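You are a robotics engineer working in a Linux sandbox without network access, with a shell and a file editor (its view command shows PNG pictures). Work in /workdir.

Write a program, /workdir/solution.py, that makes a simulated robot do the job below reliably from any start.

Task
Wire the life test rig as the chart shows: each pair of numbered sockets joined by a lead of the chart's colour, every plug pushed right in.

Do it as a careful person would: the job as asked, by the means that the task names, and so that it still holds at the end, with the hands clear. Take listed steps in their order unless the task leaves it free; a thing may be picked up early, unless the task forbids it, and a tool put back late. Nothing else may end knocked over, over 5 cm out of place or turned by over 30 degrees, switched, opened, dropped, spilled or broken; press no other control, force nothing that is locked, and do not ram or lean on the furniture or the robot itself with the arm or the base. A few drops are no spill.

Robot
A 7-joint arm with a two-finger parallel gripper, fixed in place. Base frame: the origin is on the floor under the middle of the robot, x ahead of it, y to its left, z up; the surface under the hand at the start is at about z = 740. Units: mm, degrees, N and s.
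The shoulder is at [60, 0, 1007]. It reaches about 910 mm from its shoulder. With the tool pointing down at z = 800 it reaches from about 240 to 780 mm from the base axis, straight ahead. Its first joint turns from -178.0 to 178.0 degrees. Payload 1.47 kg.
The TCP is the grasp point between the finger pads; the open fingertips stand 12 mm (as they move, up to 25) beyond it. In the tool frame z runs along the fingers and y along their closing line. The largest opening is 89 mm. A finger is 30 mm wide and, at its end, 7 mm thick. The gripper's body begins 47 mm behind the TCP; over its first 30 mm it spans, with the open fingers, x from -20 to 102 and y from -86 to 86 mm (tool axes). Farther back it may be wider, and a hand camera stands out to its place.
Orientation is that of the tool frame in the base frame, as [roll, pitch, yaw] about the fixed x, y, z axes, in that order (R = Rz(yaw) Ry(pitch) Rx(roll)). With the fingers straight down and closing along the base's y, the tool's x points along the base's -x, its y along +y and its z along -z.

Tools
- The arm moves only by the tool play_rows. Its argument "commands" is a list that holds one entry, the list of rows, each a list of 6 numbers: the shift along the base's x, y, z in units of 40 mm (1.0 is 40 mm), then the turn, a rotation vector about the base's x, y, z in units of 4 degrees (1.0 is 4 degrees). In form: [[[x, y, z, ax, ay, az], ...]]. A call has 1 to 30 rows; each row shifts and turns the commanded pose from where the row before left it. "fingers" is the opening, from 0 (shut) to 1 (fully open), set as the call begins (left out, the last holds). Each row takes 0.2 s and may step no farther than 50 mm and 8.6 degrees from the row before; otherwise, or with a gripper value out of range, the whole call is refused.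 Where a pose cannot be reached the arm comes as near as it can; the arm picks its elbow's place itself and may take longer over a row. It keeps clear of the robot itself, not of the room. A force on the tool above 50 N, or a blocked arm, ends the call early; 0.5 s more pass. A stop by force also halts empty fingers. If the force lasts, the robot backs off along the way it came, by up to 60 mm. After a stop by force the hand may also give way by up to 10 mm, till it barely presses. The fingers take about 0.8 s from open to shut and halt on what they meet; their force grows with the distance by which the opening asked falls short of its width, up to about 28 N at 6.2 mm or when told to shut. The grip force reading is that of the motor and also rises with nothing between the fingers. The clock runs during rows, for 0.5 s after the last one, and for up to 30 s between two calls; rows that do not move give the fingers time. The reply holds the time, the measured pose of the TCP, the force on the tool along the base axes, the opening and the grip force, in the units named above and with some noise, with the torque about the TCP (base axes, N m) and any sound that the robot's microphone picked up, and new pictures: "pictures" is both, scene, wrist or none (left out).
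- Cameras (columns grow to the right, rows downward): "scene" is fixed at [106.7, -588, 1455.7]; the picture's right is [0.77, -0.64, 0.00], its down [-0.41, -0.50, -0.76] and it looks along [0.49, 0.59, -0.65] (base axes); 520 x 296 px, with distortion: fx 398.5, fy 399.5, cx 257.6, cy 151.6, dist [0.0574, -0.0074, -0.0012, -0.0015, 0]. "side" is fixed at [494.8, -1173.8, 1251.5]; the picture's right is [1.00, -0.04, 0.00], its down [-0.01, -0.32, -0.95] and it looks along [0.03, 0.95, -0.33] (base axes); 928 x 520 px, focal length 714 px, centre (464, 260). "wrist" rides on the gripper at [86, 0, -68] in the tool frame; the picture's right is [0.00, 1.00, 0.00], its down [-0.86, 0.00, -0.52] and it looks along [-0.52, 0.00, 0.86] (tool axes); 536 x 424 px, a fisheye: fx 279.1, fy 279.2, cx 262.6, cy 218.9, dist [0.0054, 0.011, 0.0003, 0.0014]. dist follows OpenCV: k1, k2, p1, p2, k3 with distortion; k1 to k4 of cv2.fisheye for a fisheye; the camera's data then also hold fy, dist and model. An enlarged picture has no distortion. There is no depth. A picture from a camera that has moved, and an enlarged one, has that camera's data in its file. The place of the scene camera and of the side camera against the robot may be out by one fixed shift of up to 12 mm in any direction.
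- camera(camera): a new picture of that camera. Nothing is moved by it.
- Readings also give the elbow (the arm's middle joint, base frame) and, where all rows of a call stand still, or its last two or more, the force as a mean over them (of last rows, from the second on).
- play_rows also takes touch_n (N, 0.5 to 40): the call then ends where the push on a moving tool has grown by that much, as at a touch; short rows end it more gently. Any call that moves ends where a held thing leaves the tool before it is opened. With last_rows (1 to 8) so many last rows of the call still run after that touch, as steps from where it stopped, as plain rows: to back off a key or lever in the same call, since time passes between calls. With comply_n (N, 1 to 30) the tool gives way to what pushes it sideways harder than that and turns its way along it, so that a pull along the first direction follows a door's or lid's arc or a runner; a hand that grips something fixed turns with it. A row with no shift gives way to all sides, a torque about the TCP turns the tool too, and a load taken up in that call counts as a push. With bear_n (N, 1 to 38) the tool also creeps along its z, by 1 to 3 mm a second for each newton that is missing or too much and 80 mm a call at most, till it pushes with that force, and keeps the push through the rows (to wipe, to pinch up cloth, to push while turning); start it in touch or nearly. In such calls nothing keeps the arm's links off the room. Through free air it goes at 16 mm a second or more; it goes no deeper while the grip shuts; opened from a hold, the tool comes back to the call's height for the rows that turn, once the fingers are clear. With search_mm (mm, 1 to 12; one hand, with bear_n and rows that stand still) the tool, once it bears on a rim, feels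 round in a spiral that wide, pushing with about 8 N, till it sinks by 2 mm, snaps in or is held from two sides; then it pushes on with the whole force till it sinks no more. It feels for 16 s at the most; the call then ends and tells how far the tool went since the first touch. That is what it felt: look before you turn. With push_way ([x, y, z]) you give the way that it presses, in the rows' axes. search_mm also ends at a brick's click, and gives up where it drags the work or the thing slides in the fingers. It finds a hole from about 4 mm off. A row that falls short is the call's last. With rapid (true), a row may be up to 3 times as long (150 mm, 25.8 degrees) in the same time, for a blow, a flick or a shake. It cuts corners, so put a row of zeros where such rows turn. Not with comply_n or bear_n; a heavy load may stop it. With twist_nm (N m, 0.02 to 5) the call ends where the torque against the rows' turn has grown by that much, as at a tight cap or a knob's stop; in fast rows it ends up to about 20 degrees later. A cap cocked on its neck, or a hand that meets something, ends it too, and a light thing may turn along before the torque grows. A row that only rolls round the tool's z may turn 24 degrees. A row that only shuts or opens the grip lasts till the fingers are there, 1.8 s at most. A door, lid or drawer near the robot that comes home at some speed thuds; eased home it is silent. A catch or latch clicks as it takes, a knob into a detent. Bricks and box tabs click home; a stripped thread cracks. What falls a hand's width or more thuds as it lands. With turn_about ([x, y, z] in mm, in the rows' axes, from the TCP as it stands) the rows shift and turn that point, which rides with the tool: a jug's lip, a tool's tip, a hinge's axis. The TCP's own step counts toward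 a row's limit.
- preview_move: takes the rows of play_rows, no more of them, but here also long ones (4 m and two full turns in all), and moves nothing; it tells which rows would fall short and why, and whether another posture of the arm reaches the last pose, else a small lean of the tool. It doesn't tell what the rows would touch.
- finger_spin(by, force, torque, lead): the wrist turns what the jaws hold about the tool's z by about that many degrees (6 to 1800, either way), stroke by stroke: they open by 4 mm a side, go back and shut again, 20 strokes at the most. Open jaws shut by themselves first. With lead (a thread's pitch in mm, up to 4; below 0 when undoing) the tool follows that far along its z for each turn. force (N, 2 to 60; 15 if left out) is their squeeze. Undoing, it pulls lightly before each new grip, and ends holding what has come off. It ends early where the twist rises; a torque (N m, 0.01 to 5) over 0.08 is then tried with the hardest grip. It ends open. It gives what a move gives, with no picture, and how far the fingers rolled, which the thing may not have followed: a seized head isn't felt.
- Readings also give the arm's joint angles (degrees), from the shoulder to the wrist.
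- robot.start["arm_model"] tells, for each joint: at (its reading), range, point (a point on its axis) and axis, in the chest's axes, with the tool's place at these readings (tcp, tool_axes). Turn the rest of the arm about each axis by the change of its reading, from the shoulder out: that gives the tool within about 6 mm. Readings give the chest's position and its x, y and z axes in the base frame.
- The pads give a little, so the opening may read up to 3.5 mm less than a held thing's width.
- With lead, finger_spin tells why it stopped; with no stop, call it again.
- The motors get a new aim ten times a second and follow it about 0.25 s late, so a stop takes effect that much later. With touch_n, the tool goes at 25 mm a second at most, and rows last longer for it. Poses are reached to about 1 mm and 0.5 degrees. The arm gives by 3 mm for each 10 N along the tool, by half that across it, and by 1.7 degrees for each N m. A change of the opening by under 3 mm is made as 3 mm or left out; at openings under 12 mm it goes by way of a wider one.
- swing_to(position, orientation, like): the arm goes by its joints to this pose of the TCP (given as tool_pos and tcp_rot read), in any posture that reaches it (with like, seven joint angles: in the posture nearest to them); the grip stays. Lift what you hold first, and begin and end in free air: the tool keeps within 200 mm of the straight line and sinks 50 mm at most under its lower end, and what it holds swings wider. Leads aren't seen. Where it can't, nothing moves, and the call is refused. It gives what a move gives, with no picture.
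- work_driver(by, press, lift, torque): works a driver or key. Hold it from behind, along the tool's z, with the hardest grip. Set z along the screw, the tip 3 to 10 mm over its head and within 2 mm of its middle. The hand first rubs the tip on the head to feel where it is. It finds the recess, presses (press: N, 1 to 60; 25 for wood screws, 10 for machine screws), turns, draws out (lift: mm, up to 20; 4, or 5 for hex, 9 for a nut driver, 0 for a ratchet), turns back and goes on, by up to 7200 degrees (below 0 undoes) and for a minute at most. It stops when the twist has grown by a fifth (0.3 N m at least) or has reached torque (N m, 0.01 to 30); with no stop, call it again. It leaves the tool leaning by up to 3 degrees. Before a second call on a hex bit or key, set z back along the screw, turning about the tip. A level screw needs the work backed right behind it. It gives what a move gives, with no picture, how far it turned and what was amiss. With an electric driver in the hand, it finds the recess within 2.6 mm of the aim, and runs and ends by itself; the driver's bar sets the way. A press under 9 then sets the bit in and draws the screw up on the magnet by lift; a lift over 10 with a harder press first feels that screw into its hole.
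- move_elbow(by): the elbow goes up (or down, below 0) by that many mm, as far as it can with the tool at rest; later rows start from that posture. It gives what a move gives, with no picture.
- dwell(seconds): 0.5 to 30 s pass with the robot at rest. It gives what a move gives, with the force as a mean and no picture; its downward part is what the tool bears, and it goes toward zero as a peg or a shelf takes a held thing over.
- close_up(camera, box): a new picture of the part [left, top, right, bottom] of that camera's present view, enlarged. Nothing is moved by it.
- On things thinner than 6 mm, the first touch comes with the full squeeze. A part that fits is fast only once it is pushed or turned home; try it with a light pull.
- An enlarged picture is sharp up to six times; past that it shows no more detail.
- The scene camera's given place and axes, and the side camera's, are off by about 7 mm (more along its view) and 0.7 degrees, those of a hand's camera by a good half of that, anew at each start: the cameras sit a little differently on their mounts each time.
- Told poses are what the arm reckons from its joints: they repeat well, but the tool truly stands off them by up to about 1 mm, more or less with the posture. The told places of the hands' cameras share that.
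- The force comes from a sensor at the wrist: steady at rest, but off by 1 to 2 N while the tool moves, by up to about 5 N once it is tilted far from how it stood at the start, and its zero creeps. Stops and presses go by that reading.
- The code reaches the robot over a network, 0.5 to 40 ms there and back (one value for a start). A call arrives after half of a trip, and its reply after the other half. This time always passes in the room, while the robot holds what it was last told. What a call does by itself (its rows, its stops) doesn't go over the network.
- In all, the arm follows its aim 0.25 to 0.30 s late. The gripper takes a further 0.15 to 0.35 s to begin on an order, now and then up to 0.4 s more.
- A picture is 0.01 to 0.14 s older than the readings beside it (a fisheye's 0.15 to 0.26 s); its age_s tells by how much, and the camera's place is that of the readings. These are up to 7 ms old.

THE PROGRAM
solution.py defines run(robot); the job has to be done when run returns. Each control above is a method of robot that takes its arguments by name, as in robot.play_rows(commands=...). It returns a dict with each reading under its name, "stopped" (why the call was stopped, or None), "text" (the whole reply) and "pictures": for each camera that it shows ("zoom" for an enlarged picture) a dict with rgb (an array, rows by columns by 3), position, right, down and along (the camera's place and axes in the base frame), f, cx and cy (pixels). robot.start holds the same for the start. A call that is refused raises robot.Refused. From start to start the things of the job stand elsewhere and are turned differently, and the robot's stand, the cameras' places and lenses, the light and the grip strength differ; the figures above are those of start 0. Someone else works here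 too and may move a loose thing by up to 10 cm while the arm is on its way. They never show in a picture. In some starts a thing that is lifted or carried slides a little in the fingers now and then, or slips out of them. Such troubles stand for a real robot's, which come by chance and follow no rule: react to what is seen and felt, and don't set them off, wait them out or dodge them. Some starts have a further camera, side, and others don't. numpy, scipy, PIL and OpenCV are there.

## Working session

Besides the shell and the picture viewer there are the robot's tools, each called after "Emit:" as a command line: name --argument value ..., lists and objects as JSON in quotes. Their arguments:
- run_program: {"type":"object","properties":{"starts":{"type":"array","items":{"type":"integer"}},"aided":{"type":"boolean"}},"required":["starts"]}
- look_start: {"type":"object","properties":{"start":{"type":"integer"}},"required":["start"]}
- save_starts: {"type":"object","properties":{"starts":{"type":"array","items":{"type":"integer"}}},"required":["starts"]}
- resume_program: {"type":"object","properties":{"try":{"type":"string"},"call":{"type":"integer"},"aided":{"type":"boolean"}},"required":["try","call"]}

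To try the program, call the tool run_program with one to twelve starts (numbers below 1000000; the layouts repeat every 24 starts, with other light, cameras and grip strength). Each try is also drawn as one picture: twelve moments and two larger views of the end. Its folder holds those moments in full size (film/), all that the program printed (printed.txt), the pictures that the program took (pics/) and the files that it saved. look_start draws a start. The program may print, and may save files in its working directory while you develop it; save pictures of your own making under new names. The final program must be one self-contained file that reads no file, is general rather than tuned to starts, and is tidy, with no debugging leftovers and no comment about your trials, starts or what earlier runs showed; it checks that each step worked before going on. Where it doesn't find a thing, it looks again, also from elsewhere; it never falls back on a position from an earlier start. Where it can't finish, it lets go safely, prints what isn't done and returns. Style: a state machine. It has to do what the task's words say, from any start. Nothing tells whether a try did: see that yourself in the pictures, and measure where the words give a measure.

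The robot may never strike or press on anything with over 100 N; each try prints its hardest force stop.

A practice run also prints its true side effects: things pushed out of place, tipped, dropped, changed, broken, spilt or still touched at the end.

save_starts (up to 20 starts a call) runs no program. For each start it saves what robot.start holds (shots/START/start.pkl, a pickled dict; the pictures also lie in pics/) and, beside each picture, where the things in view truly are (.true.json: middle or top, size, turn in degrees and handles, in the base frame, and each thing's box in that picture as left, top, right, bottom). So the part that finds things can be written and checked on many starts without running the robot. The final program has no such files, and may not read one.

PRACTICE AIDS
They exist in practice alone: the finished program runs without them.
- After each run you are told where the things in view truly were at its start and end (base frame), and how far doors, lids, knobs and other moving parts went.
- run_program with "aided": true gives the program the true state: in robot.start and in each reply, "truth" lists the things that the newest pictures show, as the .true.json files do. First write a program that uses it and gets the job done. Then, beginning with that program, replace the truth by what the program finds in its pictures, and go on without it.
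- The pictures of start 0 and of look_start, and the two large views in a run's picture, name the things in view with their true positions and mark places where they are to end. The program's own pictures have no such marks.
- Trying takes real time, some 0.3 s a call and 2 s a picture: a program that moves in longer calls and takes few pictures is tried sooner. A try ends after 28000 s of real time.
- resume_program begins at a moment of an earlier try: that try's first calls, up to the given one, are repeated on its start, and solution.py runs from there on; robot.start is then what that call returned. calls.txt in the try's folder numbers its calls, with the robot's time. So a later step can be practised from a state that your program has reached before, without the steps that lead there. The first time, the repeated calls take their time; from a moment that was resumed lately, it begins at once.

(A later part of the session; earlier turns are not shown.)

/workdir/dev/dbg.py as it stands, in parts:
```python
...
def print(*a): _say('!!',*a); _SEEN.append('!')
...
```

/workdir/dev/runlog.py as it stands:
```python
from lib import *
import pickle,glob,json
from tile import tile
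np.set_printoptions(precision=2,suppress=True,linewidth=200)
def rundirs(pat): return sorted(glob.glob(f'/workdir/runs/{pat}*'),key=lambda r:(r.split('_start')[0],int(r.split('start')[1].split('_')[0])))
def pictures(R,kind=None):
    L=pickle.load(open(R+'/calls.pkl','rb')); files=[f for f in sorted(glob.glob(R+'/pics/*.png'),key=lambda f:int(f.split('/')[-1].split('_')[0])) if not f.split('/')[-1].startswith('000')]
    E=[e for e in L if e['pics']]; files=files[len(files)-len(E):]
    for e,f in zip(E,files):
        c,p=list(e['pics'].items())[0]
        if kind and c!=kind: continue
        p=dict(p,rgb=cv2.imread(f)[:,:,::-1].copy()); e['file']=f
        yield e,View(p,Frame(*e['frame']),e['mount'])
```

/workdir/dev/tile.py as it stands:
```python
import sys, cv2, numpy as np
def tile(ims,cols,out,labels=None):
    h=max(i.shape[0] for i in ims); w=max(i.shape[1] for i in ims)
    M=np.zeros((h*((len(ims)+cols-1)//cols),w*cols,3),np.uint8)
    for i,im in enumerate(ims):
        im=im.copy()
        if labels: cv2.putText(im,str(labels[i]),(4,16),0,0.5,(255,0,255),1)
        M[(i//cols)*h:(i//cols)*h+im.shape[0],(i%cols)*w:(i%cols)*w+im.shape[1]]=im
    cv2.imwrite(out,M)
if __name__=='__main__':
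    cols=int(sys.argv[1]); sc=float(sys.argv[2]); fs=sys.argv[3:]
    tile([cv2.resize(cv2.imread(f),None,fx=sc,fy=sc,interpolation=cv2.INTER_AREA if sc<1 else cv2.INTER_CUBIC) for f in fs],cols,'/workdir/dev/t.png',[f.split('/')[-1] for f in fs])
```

Emit:
run_program --starts '[0,7,10,18,19,20,22,23]'

```text
start 0: the program ran to its end; ended at 2503 s after 1182 calls; force stops 0; side effects: none; picture: runs/024_start0/film.png
truly, at the start (base frame, mm): red test lead middle [555.0, 446.0, 743.0]; red plug middle [536.0, 346.0, 746.0], turned -178.0 degrees; red plug middle [582.0, 348.0, 746.0], turned -178.0 degrees; red test lead middle [736.0, -84.0, 743.0]; red plug middle [686.0, 6.0, 746.0], turned 16.0 degrees; red plug middle [730.0, 18.0, 746.0], turned 16.0 degrees; red test lead middle [688.0, -314.0, 743.0]; red plug middle [632.0, -229.0, 746.0], turned 20.0 degrees; red plug middle [676.0, -213.0, 746.0], turned 20.0 degrees; yellow test lead middle [630.0, 428.0, 743.0]; yellow plug middle [661.0, 330.0, 746.0], turned -150.0 degrees; yellow plug middle [700.0, 353.0, 746.0], turned -150.0 degrees; yellow test lead middle [592.0, -147.0, 743.0]; yellow plug middle [601.0, -44.0, 746.0], turned -26.0 degrees; yellow plug middle [643.0, -64.0, 746.0], turned -26.0 degrees; yellow test lead middle [768.0, -307.0, 743.0]
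truly, at the end (base frame, mm): red test lead middle [555.0, 446.0, 743.0]; red plug middle [536.0, 346.0, 746.0], turned -178.0 degrees; red plug middle [582.0, 348.0, 746.0], turned -178.0 degrees; red test lead middle [402.0, 172.0, 756.0]; red plug middle [432.0, 259.0, 762.0], turned 96.0 degrees; red plug middle [451.0, 92.0, 762.0], turned 92.0 degrees; red test lead middle [370.0, -17.0, 753.0]; red plug middle [469.0, -75.0, 762.0], turned 106.0 degrees; red plug middle [455.0, 50.0, 762.0], turned 48.0 degrees; yellow test lead middle [299.0, 121.0, 744.0]; yellow plug middle [412.0, 110.0, 747.0], turned -111.0 degrees; yellow plug middle [341.0, 213.0, 746.0], turned -55.0 degrees; yellow test lead middle [394.0, -261.0, 750.0]; yellow plug middle [483.0, -201.0, 762.0], turned -84.0 degrees; yellow plug middle [493.0, -284.0, 762.0], turned -84.0 degrees; yellow test lead middle [770.0, -306.0, 743.0]
home 8 {'drop': 11, 'find_other_hold': 9, 'unplug': 1, 'put_down': 6, 'recover': 39} real 3239 s

start 7: the program ran to its end; ended at 2012 s after 1050 calls; force stops 0; side effects: none; picture: runs/024_start7/film.png
truly, at the start (base frame, mm): red test lead middle [606.0, 364.0, 743.0]; red plug middle [585.0, 267.0, 746.0], turned 174.0 degrees; red plug middle [631.0, 263.0, 746.0], turned 175.0 degrees; red test lead middle [601.0, -190.0, 743.0]; red plug middle [564.0, -92.0, 746.0], turned -1.0 degrees; red plug middle [610.0, -93.0, 746.0], turned -1.0 degrees; red test lead middle [578.0, -350.0, 743.0]; red plug middle [588.0, -249.0, 746.0], turned -19.0 degrees; red plug middle [632.0, -263.0, 746.0], turned -18.0 degrees; yellow test lead middle [550.0, 445.0, 743.0]; yellow plug middle [560.0, 343.0, 746.0], turned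 -161.0 degrees; yellow plug middle [604.0, 358.0, 747.0], turned -161.0 degrees; yellow test lead middle [610.0, -112.0, 743.0]; yellow plug middle [589.0, -13.0, 746.0], turned -1.0 degrees; yellow plug middle [635.0, -13.0, 746.0], turned -1.0 degrees; yellow test lead middle [747.0, -316.0, 743.0]
truly, at the end (base frame, mm): red test lead middle [362.0, 163.0, 749.0]; red plug middle [441.0, 246.0, 762.0], turned -89.0 degrees; red plug middle [443.0, 78.0, 762.0], turned -89.0 degrees; red test lead middle [354.0, -201.0, 750.0]; red plug middle [447.0, -132.0, 762.0], turned -89.0 degrees; red plug middle [449.0, -258.0, 762.0], turned -89.0 degrees; red test lead middle [351.0, -30.0, 757.0]; red plug middle [446.0, -90.0, 762.0], turned 91.0 degrees; red plug middle [444.0, 36.0, 762.0], turned 91.0 degrees; yellow test lead middle [337.0, -95.0, 747.0]; yellow plug middle [448.0, -174.0, 762.0], turned -89.0 degrees; yellow plug middle [357.0, 53.0, 747.0], turned -23.0 degrees; yellow test lead middle [272.0, 256.0, 747.0]; yellow plug middle [362.0, 213.0, 746.0], turned 81.0 degrees; yellow plug middle [370.0, 249.0, 750.0], turned 74.0 degrees; yellow test lead middle [352.0, -258.0, 749.0]
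home 13 {'drop': 8, 'find_other_hold': 10, 'unplug': 1, 'put_down': 5, 'recover': 22} real 2598 s

start 10: the program ran to its end; ended at 3360 s after 1477 calls; force stops 0; side effects: none; picture: runs/024_start10/film.png
truly, at the start (base frame, mm): red test lead middle [562.0, 462.0, 743.0]; red plug middle [588.0, 361.0, 746.0], turned -145.0 degrees; red plug middle [626.0, 387.0, 746.0], turned -145.0 degrees; red test lead middle [746.0, -30.0, 743.0]; red plug middle [705.0, 64.0, 746.0], turned 11.0 degrees; red plug middle [750.0, 72.0, 746.0], turned 11.0 degrees; red test lead middle [681.0, -238.0, 743.0]; red plug middle [626.0, -157.0, 746.0], turned 31.0 degrees; red plug middle [667.0, -134.0, 746.0], turned 28.0 degrees; yellow test lead middle [725.0, 474.0, 743.0]; yellow plug middle [726.0, 372.0, 746.0], turned -166.0 degrees; yellow plug middle [771.0, 382.0, 746.0], turned -166.0 degrees; yellow test lead middle [609.0, -97.0, 743.0]; yellow plug middle [607.0, 4.0, 746.0], turned -12.0 degrees; yellow plug middle [653.0, -3.0, 746.0], turned -11.0 degrees; yellow test lead middle [739.0, -306.0, 743.0]
truly, at the end (base frame, mm): red test lead middle [387.0, 233.0, 754.0]; red plug middle [479.0, 149.0, 762.0], turned -93.0 degrees; red plug middle [470.0, 317.0, 762.0], turned 109.0 degrees; red test lead middle [753.0, -40.0, 746.0]; red plug middle [756.0, 35.0, 746.0], turned -30.0 degrees; red plug middle [750.0, 70.0, 749.0], turned 17.0 degrees; red test lead middle [396.0, 36.0, 755.0]; red plug middle [482.0, 107.0, 762.0], turned -87.0 degrees; red plug middle [488.0, -19.0, 762.0], turned -104.0 degrees; yellow test lead middle [346.0, 82.0, 752.0]; yellow plug middle [484.0, 65.0, 762.0], turned -87.0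 degrees; yellow plug middle [318.0, 212.0, 746.0], turned -5.0 degrees; yellow test lead middle [344.0, 160.0, 751.0]; yellow plug middle [478.0, 191.0, 762.0], turned -87.0 degrees; yellow plug middle [363.0, 52.0, 746.0], turned -127.0 degrees; yellow test lead middle [385.0, -26.0, 747.0]
home 8 {'drop': 14, 'find_other_hold': 8, 'unplug': 2, 'put_down': 16, 'push_home': 1, 'inspect_plug': 2, 'recover': 45} real 4625 s

start 18: the program ran to its end; ended at 2213 s after 1004 calls; force stops 0; side effects: none; picture: runs/024_start18/film.png
truly, at the start (base frame, mm): red test lead middle [617.0, 434.0, 743.0]; red plug middle [605.0, 333.0, 746.0], turned -174.0 degrees; red plug middle [651.0, 338.0, 746.0], turned -174.0 degrees; red test lead middle [709.0, -86.0, 743.0]; red plug middle [682.0, 12.0, 746.0], turned 2.0 degrees; red plug middle [728.0, 14.0, 746.0], turned 2.0 degrees; red test lead middle [562.0, -318.0, 743.0]; red plug middle [571.0, -217.0, 746.0], turned -18.0 degrees; red plug middle [615.0, -231.0, 746.0], turned -18.0 degrees; yellow test lead middle [718.0, 396.0, 743.0]; yellow plug middle [683.0, 300.0, 746.0], turned 173.0 degrees; yellow plug middle [728.0, 295.0, 746.0], turned 173.0 degrees; yellow test lead middle [606.0, -165.0, 743.0]; yellow plug middle [583.0, -66.0, 746.0], turned 0.0 degrees; yellow plug middle [629.0, -66.0, 746.0], turned 0.0 degrees; yellow test lead middle [704.0, -315.0, 743.0]
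truly, at the end (base frame, mm): red test lead middle [400.0, 31.0, 752.0]; red plug middle [460.0, 81.0, 762.0], turned -95.0 degrees; red plug middle [450.0, -45.0, 762.0], turned -95.0 degrees; red test lead middle [348.0, -142.0, 749.0]; red plug middle [447.0, -87.0, 762.0], turned -94.0 degrees; red plug middle [437.0, -212.0, 762.0], turned -95.0 degrees; red test lead middle [407.0, 214.0, 756.0]; red plug middle [479.0, 290.0, 762.0], turned -95.0 degrees; red plug middle [465.0, 122.0, 762.0], turned -95.0 degrees; yellow test lead middle [341.0, -206.0, 748.0]; yellow plug middle [434.0, -254.0, 762.0], turned -95.0 degrees; yellow plug middle [441.0, -171.0, 762.0], turned -95.0 degrees; yellow test lead middle [356.0, -61.0, 749.0]; yellow plug middle [454.0, -3.0, 762.0], turned -94.0 degrees; yellow plug middle [444.0, -129.0, 762.0], turned -95.0 degrees; yellow test lead middle [369.0, 110.0, 748.0]
home 14 {'drop': 8, 'find_other_hold': 4, 'put_down': 8, 'push_home': 1, 'recover': 17} real 3085 s

start 19: the program ran to its end; ended at 2050 s after 971 calls; force stops 0; side effects: none; picture: runs/024_start19/film.png
truly, at the start (base frame, mm): red test lead middle [588.0, 467.0, 743.0]; red plug middle [573.0, 366.0, 746.0], turned -175.0 degrees; red plug middle [619.0, 370.0, 746.0], turned -175.0 degrees; red test lead middle [696.0, -173.0, 743.0]; red plug middle [667.0, -75.0, 747.0], turned 4.0 degrees; red plug middle [713.0, -72.0, 746.0], turned 3.0 degrees; red test lead middle [609.0, -259.0, 743.0]; red plug middle [598.0, -158.0, 746.0], turned -7.0 degrees; red plug middle [644.0, -163.0, 746.0], turned -7.0 degrees; yellow test lead middle [654.0, 413.0, 743.0]; yellow plug middle [664.0, 311.0, 746.0], turned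 -161.0 degrees; yellow plug middle [708.0, 326.0, 746.0], turned -161.0 degrees; yellow test lead middle [621.0, -118.0, 743.0]; yellow plug middle [582.0, -45.0, 746.0], turned 22.0 degrees; yellow plug middle [625.0, -28.0, 746.0], turned 22.0 degrees; yellow test lead middle [711.0, -270.0, 743.0]
truly, at the end (base frame, mm): red test lead middle [646.0, 468.0, 755.0]; red plug middle [579.0, 389.0, 746.0], turned -60.0 degrees; red plug middle [613.0, 392.0, 749.0], turned 1.0 degrees; red test lead middle [363.0, 15.0, 747.0]; red plug middle [451.0, 89.0, 762.0], turned -87.0 degrees; red plug middle [457.0, -36.0, 762.0], turned -85.0 degrees; red test lead middle [364.0, 218.0, 755.0]; red plug middle [449.0, 131.0, 762.0], turned 93.0 degrees; red plug middle [440.0, 299.0, 762.0], turned -93.0 degrees; yellow test lead middle [369.0, -211.0, 749.0]; yellow plug middle [468.0, -246.0, 762.0], turned -87.0 degrees; yellow plug middle [464.0, -162.0, 762.0], turned -87.0 degrees; yellow test lead middle [374.0, -51.0, 749.0]; yellow plug middle [455.0, 5.0, 762.0], turned -87.0 degrees; yellow plug middle [461.0, -120.0, 762.0], turned -87.0 degrees; yellow test lead middle [355.0, 105.0, 749.0]
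home 12 {'drop': 8, 'find_other_hold': 8, 'put_down': 10, 'recover': 21} real 3033 s

start 20: the program ran to its end; ended at 1646 s after 826 calls; force stops 9, the hardest at 76 N; side effects: none; picture: runs/024_start20/film.png
truly, at the start (base frame, mm): red test lead middle [558.0, 502.0, 743.0]; red plug middle [598.0, 408.0, 746.0], turned -142.0 degrees; red plug middle [634.0, 436.0, 746.0], turned -142.0 degrees; red test lead middle [710.0, -37.0, 743.0]; red plug middle [688.0, 63.0, 746.0], turned -1.0 degrees; red plug middle [734.0, 62.0, 746.0], turned -1.0 degrees; red test lead middle [658.0, -200.0, 743.0]; red plug middle [618.0, -106.0, 746.0], turned 10.0 degrees; red plug middle [664.0, -98.0, 746.0], turned 10.0 degrees; yellow test lead middle [706.0, 495.0, 743.0]; yellow plug middle [678.0, 396.0, 746.0], turned 177.0 degrees; yellow plug middle [724.0, 394.0, 746.0], turned 177.0 degrees; yellow test lead middle [623.0, -54.0, 743.0]; yellow plug middle [594.0, 39.0, 746.0], turned -7.0 degrees; yellow plug middle [639.0, 33.0, 746.0], turned -7.0 degrees; yellow test lead middle [780.0, -217.0, 743.0]
truly, at the end (base frame, mm): red test lead middle [386.0, 281.0, 753.0]; red plug middle [459.0, 354.0, 762.0], turned -89.0 degrees; red plug middle [463.0, 186.0, 762.0], turned -89.0 degrees; red test lead middle [371.0, 78.0, 749.0]; red plug middle [463.0, 144.0, 762.0], turned -88.0 degrees; red plug middle [467.0, 18.0, 762.0], turned -89.0 degrees; red test lead middle [375.0, -90.0, 752.0]; red plug middle [468.0, -24.0, 762.0], turned -89.0 degrees; red plug middle [471.0, -150.0, 762.0], turned -89.0 degrees; yellow test lead middle [370.0, 161.0, 749.0]; yellow plug middle [465.0, 102.0, 762.0], turned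 -89.0 degrees; yellow plug middle [462.0, 228.0, 762.0], turned -88.0 degrees; yellow test lead middle [376.0, -10.0, 753.0]; yellow plug middle [466.0, 60.0, 762.0], turned -88.0 degrees; yellow plug middle [469.0, -66.0, 762.0], turned 91.0 degrees; yellow test lead middle [375.0, -151.0, 749.0]
home 14 {'drop': 3, 'find_other_hold': 9, 'unplug': 2, 'put_down': 2, 'push_home': 1, 'recover': 17} real 2226 s

start 22: the program ran to its end; ended at 3721 s after 1752 calls; force stops 1, the hardest at 68 N; side effects: lt lead a on the floor; picture: runs/024_start22/film.png
truly, at the start (base frame, mm): red test lead middle [583.0, 463.0, 743.0]; red plug middle [554.0, 365.0, 746.0], turned 177.0 degrees; red plug middle [600.0, 362.0, 746.0], turned 177.0 degrees; red test lead middle [735.0, -139.0, 743.0]; red plug middle [686.0, -55.0, 746.0], turned 19.0 degrees; red plug middle [730.0, -40.0, 746.0], turned 19.0 degrees; red test lead middle [594.0, -310.0, 743.0]; red plug middle [598.0, -208.0, 746.0], turned -16.0 degrees; red plug middle [643.0, -221.0, 746.0], turned -16.0 degrees; yellow test lead middle [665.0, 432.0, 743.0]; yellow plug middle [664.0, 329.0, 746.0], turned -167.0 degrees; yellow plug middle [709.0, 339.0, 746.0], turned -167.0 degrees; yellow test lead middle [608.0, -124.0, 743.0]; yellow plug middle [584.0, -25.0, 746.0], turned 0.0 degrees; yellow plug middle [630.0, -24.0, 746.0], turned 0.0 degrees; yellow test lead middle [818.0, -271.0, 743.0]
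truly, at the end (base frame, mm): red test lead middle [363.0, 192.0, 753.0]; red plug middle [455.0, 115.0, 762.0], turned -86.0 degrees; red plug middle [441.0, 282.0, 762.0], turned -85.0 degrees; red test lead middle [371.0, 12.0, 756.0]; red plug middle [467.0, -53.0, 762.0], turned 95.0 degrees; red plug middle [459.0, 73.0, 762.0], turned 94.0 degrees; red test lead middle [169.0, 227.0, 29.0]; red plug middle [274.0, 320.0, 8.0], turned 70.0 degrees; red plug middle [114.0, 114.0, 54.0], turned -80.0 degrees; yellow test lead middle [364.0, 86.0, 750.0]; yellow plug middle [462.0, 31.0, 762.0], turned -12.0 degrees; yellow plug middle [452.0, 157.0, 762.0], turned -88.0 degrees; yellow test lead middle [347.0, 176.0, 755.0]; yellow plug middle [417.0, 126.0, 746.0], turned 48.0 degrees; yellow plug middle [395.0, 98.0, 747.0], turned 61.0 degrees; yellow test lead middle [818.0, -271.0, 743.0]
home 8 {'drop': 20, 'find_other_hold': 5, 'unplug': 7, 'put_down': 10, 'push_home': 6, 'inspect_plug': 7, 'recover': 50} real 7920 s

start 23: the program ran to its end; ended at 1949 s after 897 calls; force stops 0; side effects: lt lead a on the floor; lt lead b on the floor; picture: runs/024_start23/film.png
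truly, at the start (base frame, mm): red test lead middle [667.0, -183.0, 743.0]; red plug middle [601.0, -261.0, 746.0], turned 155.0 degrees; red plug middle [643.0, -281.0, 746.0], turned 155.0 degrees; red test lead middle [313.0, -614.0, 743.0]; red plug middle [381.0, -534.0, 746.0], turned -60.0 degrees; red plug middle [404.0, -574.0, 746.0], turned -60.0 degrees; red test lead middle [157.0, -654.0, 743.0]; red plug middle [244.0, -597.0, 746.0], turned -75.0 degrees; red plug middle [255.0, -641.0, 746.0], turned -75.0 degrees; yellow test lead middle [752.0, -259.0, 743.0]; yellow plug middle [664.0, -311.0, 746.0], turned 134.0 degrees; yellow plug middle [696.0, -344.0, 746.0], turned 134.0 degrees; yellow test lead middle [372.0, -551.0, 743.0]; yellow plug middle [417.0, -465.0, 746.0], turned -32.0 degrees; yellow plug middle [456.0, -489.0, 746.0], turned -32.0 degrees; yellow test lead middle [289.0, -773.0, 743.0]
truly, at the end (base frame, mm): red test lead middle [286.0, -297.0, 751.0]; red plug middle [367.0, -311.0, 762.0], turned -137.0 degrees; red plug middle [276.0, -399.0, 762.0], turned -136.0 degrees; red test lead middle [564.0, 160.0, 37.0]; red plug middle [491.0, 254.0, 7.0], turned -109.0 degrees; red plug middle [495.0, 64.0, 6.0], turned -38.0 degrees; red test lead middle [132.0, -408.0, 752.0]; red plug middle [245.0, -428.0, 762.0], turned -136.0 degrees; red plug middle [155.0, -515.0, 762.0], turned -136.0 degrees; yellow test lead middle [88.0, -446.0, 749.0]; yellow plug middle [124.0, -544.0, 762.0], turned -136.0 degrees; yellow plug middle [186.0, -487.0, 762.0], turned -136.0 degrees; yellow test lead middle [355.0, -104.0, 744.0]; yellow plug middle [470.0, -73.0, 746.0], turned -89.0 degrees; yellow plug middle [361.0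, -229.0, 748.0], turned 176.0 degrees; yellow test lead middle [370.0, -440.0, 758.0]
home 10 {'drop': 6, 'find_other_hold': 2, 'unplug': 1, 'put_down': 8, 'recover': 22} real 2819 s
```

```bash
cd /workdir/dev && cat > chain.py <<'E'
import sys,re
from runlog import rundirs
ab={'choose_link':'CH','find_second_plug':'2nd','find_other_hold':'OTH','put_down':'put','unplug':'unplug','push_home':'push','inspect_plug':'insp','insert':'INS'}
for a in sys.argv[2:]:
  for R in rundirs(a):
    out=[];L=open(R+'/trace.txt').read().split('\n')
    for l in L:
        m=re.match(r'#(\d+)-(\d+) t=\d+ (\w+) (.*)',l)
        if m and m[3] in ab:
            if m[3]=='choose_link' and int(m[1])>int(m[2]): continue
            x=re.search(r"\('(.)\w+', (\d+), (\d+)\) (\w+) \[\s*(\S+)\s+(\S+?)\s*\] h=(\S+) d=\S+ clut=(\d+)",m[4])
            t=f'{x[1]}{x[3]}{"*" if x[4]!="plug" else ""}({float(x[5]):.0f},{float(x[6]):.0f},h{x[7]},c{x[8]})' if x else m[4].split(' ')[0] if m[3] in('insert','push_home') else m[4][5:] if m[3]=='inspect_plug' else ''
            out.append(f'{ab[m[3]]}{"#"+m[2] if ab[m[3]] in("CH","OTH","2nd") else ""} {t}'.strip())
        elif 'DROP' in l: out.append('DROP'+str([round(float(v)) for v in l.split('[')[1].strip(']').split()]).replace(' ',''))
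        elif 'BADGRIP' in l: out.append('BAD'+l.split()[1])
        elif l.startswith('!!'): w=l[3:].split(': ',1); out.append('!'+w[0][:6]+':'+re.sub('stopped in row \d+: |the ','',w[-1])[:16])
    print(R[-11:],'; '.join(out)[:int(sys.argv[1])],'\n')
E
python3 chain.py 1900 024_start20 024_start18 024_start7 024_start19
```

```text
024_start20 CH#36 y16(289,-255,h110,c0); INS 16; 2nd#62 y16(-83,-88,h67,c0); INS 14; CH#93 r15(187,-235,h99,c0); INS 15; push 15; 2nd#130 r15(-95,-56,h70,c0); INS 12; CH#160 y13(163,-103,h82,c0); DROP[-69,73,430]; !carry_:held thing left ; CH#185 y13(-83,58,h3,c0); INS 13; !insert:pin doesn't find; put; CH#219 y13(-100,-82,h-47,c0); INS 13; 2nd#246 y13(-122,14,h69,c0); INS 10; CH#279 r11(260,-75,h88,c0); INS 11; 2nd#306 r11(-90,118,h69,c0); INS 8; CH#336 y9(212,277,h-94,c0); BADx; INS 9; 2nd#362 y9(-99,197,h70,c0); INS 6; CH#393 r7(163,317,h-53,c0); INS 7; 2nd#419 r7(-94,325,h76,c0); INS 3; CH#449 g5(214,28,h-81,c0); BADx; DROP[-86,371,394]; !carry_:held thing left ; CH#475 b4(144,4,h-74,c0); INS 4; 2nd#502 b4(-64,387,h116,c0); BADz; !bring_:plug has slid in; put; 2nd#525 b4(-67,390,h95,c0); !grasp:something is und; unplug; INS 4; 2nd#565 b4(-70,367,h88,c0); DROP[-56,315,62]; !bring_:held thing left ; 2nd#585 b4(-66,394,h59,c0); !grasp:something is und; 2nd#603 b4(-66,394,h59,c0); !grasp:something is und; 2nd#622; unplug; INS 4; 2nd#649 b4(-62,361,h67,c0); INS 1; CH#682; OTH#683; !find_o:force on tool pa; CH#698; OTH#699; !find_o:force on tool pa; CH#714; OTH#715; !find_o:force on tool pa; CH#729; OTH#730; !find_o:force on tool pa; CH#746; OTH#747; !find_o:force on tool pa; CH#761; OTH#762; !find_o:force on tool pa; CH#777; OTH#778; !find_o:force on tool pa; CH#792; OTH#793; !find_o:force on tool pa; CH#809; OTH#810; !find_o:force on tool pa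; !Not do:green 2-5 

024_start18 CH#36 y16(196,267,h-92,c0); INS 16; 2nd#61 y16(-86,-95,h66,c0); INS 14; CH#93 r15(169,-286,h76,c0); DROP[129,-247,429]; !carry_:held thing left ; CH#116 r15(264,-32,h97,c0); INS 15; 2nd#143 r15(-96,-53,h70,c0); INS 12; CH#173 y13(172,-120,h95,c0); INS 13; 2nd#193 y13(-87,20,h67,c0); INS 10; CH#225 r11(158,302,h-79,c0); INS 11; 2nd#248 r11(-105,154,h82,c0); INS 8; CH#274 y9(286,-262,h92,c0); INS 9; push 9; 2nd#312 y9(-80,204,h67,c0); INS 6; CH#343 g5(211,56,h-70,c0); DROP[-113,126,67]; !bring_:held thing left ; CH#369 g5(-103,126,h-44,c0); INS 5; !insert:pin doesn't find; put; CH#406 g5(-89,204,h-30,c0); INS 5; !insert:pin doesn't find; put; CH#441 g5(-105,194,h-35,c0); DROP[-97,178,166]; !carry_:held thing left ; CH#467 g5(-92,194,h-50,c0); INS 5; !insert:pin doesn't find; put; CH#502 g5(-78,198,h-34,c0); INS 5; !insert:pin doesn't find; put; CH#538 r7(170,130,h-90,c0); OTH#541 r7*(171,-364,h135,c0); DROP[-30,190,430]; !carry_:held thing left ; CH#563 r7(170,130,h-89,c0); OTH#566 r7*(-139,240,h-38,c0); put; CH#593 r7(-66,120,h-42,c17); BADz; !grasp:fingers didn't c; CH#614 r7(-62,125,h-36,c0); DROP[-90,257,430]; !carry_:held thing left ; CH#636 r7(-113,215,h-57,c31); INS 7; !insert:pin doesn't find; put; CH#672 r7(-79,157,h-105,c0); !grasp:something is und; CH#692 r7(-63,245,h-25,c0); INS 7; 2nd#719 r7(-125,273,h63,c207); INS 3; CH#751 b4(170,130,h-89,c0); DROP[-85,370,347]; !carry_:held thing left ; CH#776 b4(-84,427,h-168,c0); DROP[-77,428,135]; !carry_:lead has caught ; CH#800 b4(-69,387,h-166,c0); DROP[-65,379,428]; !carry_:held thing left ; CH#824; OTH#828 b4*(-129,320,h11,c9); put; CH#853 b4(-148,397,h163,c0); !grasp:fingers didn't c; CH#875 b4(-147,397,h162,c0); !grasp:fingers didn't c; CH#898; OTH#901 b4*(-109,378,h133,c0); put;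 CH#926 b4(-64,372,h163,c0); INS 4; 2nd#960 b4(-87,349,h142,c0); INS 1; !Not do:green 2-5 

/024_start7 CH#37 y16(268,-245,h117,c0); INS 16; 2nd#62 y16(-80,-90,h65,c0); DROP[-95,-134,62]; !bring_:held thing left ; 2nd#81 y16(-86,-126,h58,c0); INS 14; CH#108 r15(156,-119,h88,c0); INS 15; 2nd#133 r15(-102,-58,h63,c0); BADx; !bring_:plug has slid in; put; 2nd#154 r15(-98,-54,h63,c0); INS 12; CH#187 y13(182,-40,h89,c0); DROP[144,-29,429]; !carry_:held thing left ; CH#211 y13(111,335,h-73,c0); DROP[114,342,53]; !carry_:lead has caught ; CH#232 y13(154,350,h-71,c160); DROP[-77,-143,133]; !carry_:held thing left ; CH#258 y13(-85,110,h114,c0); INS 13; 2nd#282 y13(-103,37,h68,c0); DROP[-105,30,62]; !bring_:held thing left ; 2nd#302 y13(-98,19,h60,c0); INS 10; !insert:pin doesn't find; put; unplug; INS 13; 2nd#352 y13(-98,38,h67,c0); INS 10; !insert:pin doesn't find; put; 2nd#381 y13(-98,37,h66,c0); INS 10; !insert:pin doesn't find; put; CH#412 r11(172,-290,h70,c0); DROP[20,-22,430]; !carry_:held thing left ; CH#434 r11(-39,-44,h50,c0); INS 11; 2nd#455 r11(-104,108,h69,c0); INS 8; !insert:pin doesn't find; put; 2nd#484 r11(-98,104,h63,c0); BADp; INS 8; CH#518 r7(184,254,h-96,c0); INS 7; 2nd#545 r7(-114,322,h78,c0); INS 3; CH#576 y9(198,65,h-76,c0); OTH#582 y9*(187,-127,h144,c0); DROP[-44,200,430]; !carry_:held thing left ; CH#604 y9(198,65,h-76,c0); OTH#620; !find_o:no yellow lead i; CH#634 y9(198,65,h-76,c0); OTH#650; !find_o:no yellow lead i; CH#665 y9(198,65,h-76,c0); OTH#683; !find_o:no yellow lead i; CH#699 y9(198,65,h-76,c0); OTH#720; !find_o:no yellow lead i; CH#736 y9(198,65,h-76,c0); OTH#754; !find_o:no yellow lead i; CH#769 y9(198,65,h-76,c0); OTH#790; !find_o:no yellow lead i; CH#805 y9(198,65,h-76,c0); OTH#822; !find_o:no yellow lead i; CH#837 y9(198,64,h-76,c0); OTH#858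; !find_o:no yellow lead i; CH#874 y9(198,65,h-76,c0); OTH#891; !find_o:no yellow lead i; CH#905 g5(198,65,h-76,c0); INS 5; 2nd#930 g5(-85,366,h70,c0); INS 2; CH#964 b4(157,89,h-123,c0); DROP[160,95,13 

024_start19 CH#36 y16(215,241,h-73,c0); INS 16; 2nd#64 y16(-89,-95,h67,c0); INS 14; CH#94 r15(171,-249,h81,c0); DROP[132,-216,430]; !carry_:held thing left ; CH#117 r15(174,302,h-88,c0); DROP[175,308,300]; !carry_:lead has caught ; CH#139 r15(246,-162,h90,c0); BADz; DROP[202,-145,430]; !carry_:held thing left ; CH#162 r15(228,-183,h108,c0); DROP[-109,-287,74]; !bring_:held thing left ; CH#188 r15(-108,-283,h-20,c0); INS 15; !insert:pin doesn't find; put; CH#222 r15(-77,-165,h-27,c0); BADz; !bring_:plug has slid in; put; CH#251 r15(-83,-179,h-40,c0); BADp; INS 15; !insert:pin doesn't find; put; CH#285 r11(-71,-164,h-53,c0); !grasp:something is und; CH#305 r11(-105,-208,h-42,c0); BADz; INS 11; !insert:pin doesn't find; put; CH#341 r11(-89,-12,h-42,c0); DROP[-105,170,371]; !carry_:held thing left ; CH#368 r11(-121,172,h-28,c0); INS 11; 2nd#393 r11(-124,100,h72,c0); INS 8; CH#426 y13(163,-112,h109,c0); INS 13; 2nd#453 y13(-87,21,h78,c65); INS 10; CH#488 y9(274,-266,h80,c0); INS 9; 2nd#512 y9(-84,203,h67,c0); INS 6; CH#543 g5(186,7,h-84,c0); DROP[57,182,430]; !carry_:held thing left ; CH#566 r7(176,110,h-75,c0); OTH#569 r7*(197,-319,h149,c10); put; CH#595 r7(-79,326,h119,c0); DROP[-90,330,430]; !carry_:held thing left ; CH#618 r7(176,110,h-75,c0); OTH#622 r7*(-131,285,h50,c0); DROP[-135,280,323]; !carry_:lead has caught ; CH#643 r7(-134,260,h160,c68); BADx; !bring_:plug has slid in; put; CH#673 r7(-101,157,h-61,c0); INS 7; 2nd#698 r7(-106,271,h147,c0); BADp; INS 3; !insert:pin doesn't find; put; 2nd#726 r7(-107,271,h97,c0); INS 3; CH#758 b4(177,110,h-75,c0); INS 4; 2nd#787 b4(-109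,404,h128,c0); INS 1; CH#819; OTH#825 g5*(-58,240,h7,c93); !carry_:lead has caught ; put; CH#847; OTH#851; !find_o:no green lead is; CH#867; OTH#870 g5*(-69,233,h22,c138); !grasp:something is und; CH#889; OTH#892 g5*(-59,236,h17,c155); !carry_:lead has caught ; put; CH#914; OTH#918; !find_o:no green lead is;  
/workdir/dev/chain.py:16: SyntaxWarning: invalid escape sequence '\d'
  elif l.startswith('!!'): w=l[3:].split(': ',1); out.append('!'+w[0][:6]+':'+re.sub('stopped in row \d+: |the ','',w[-1])[:16])
```

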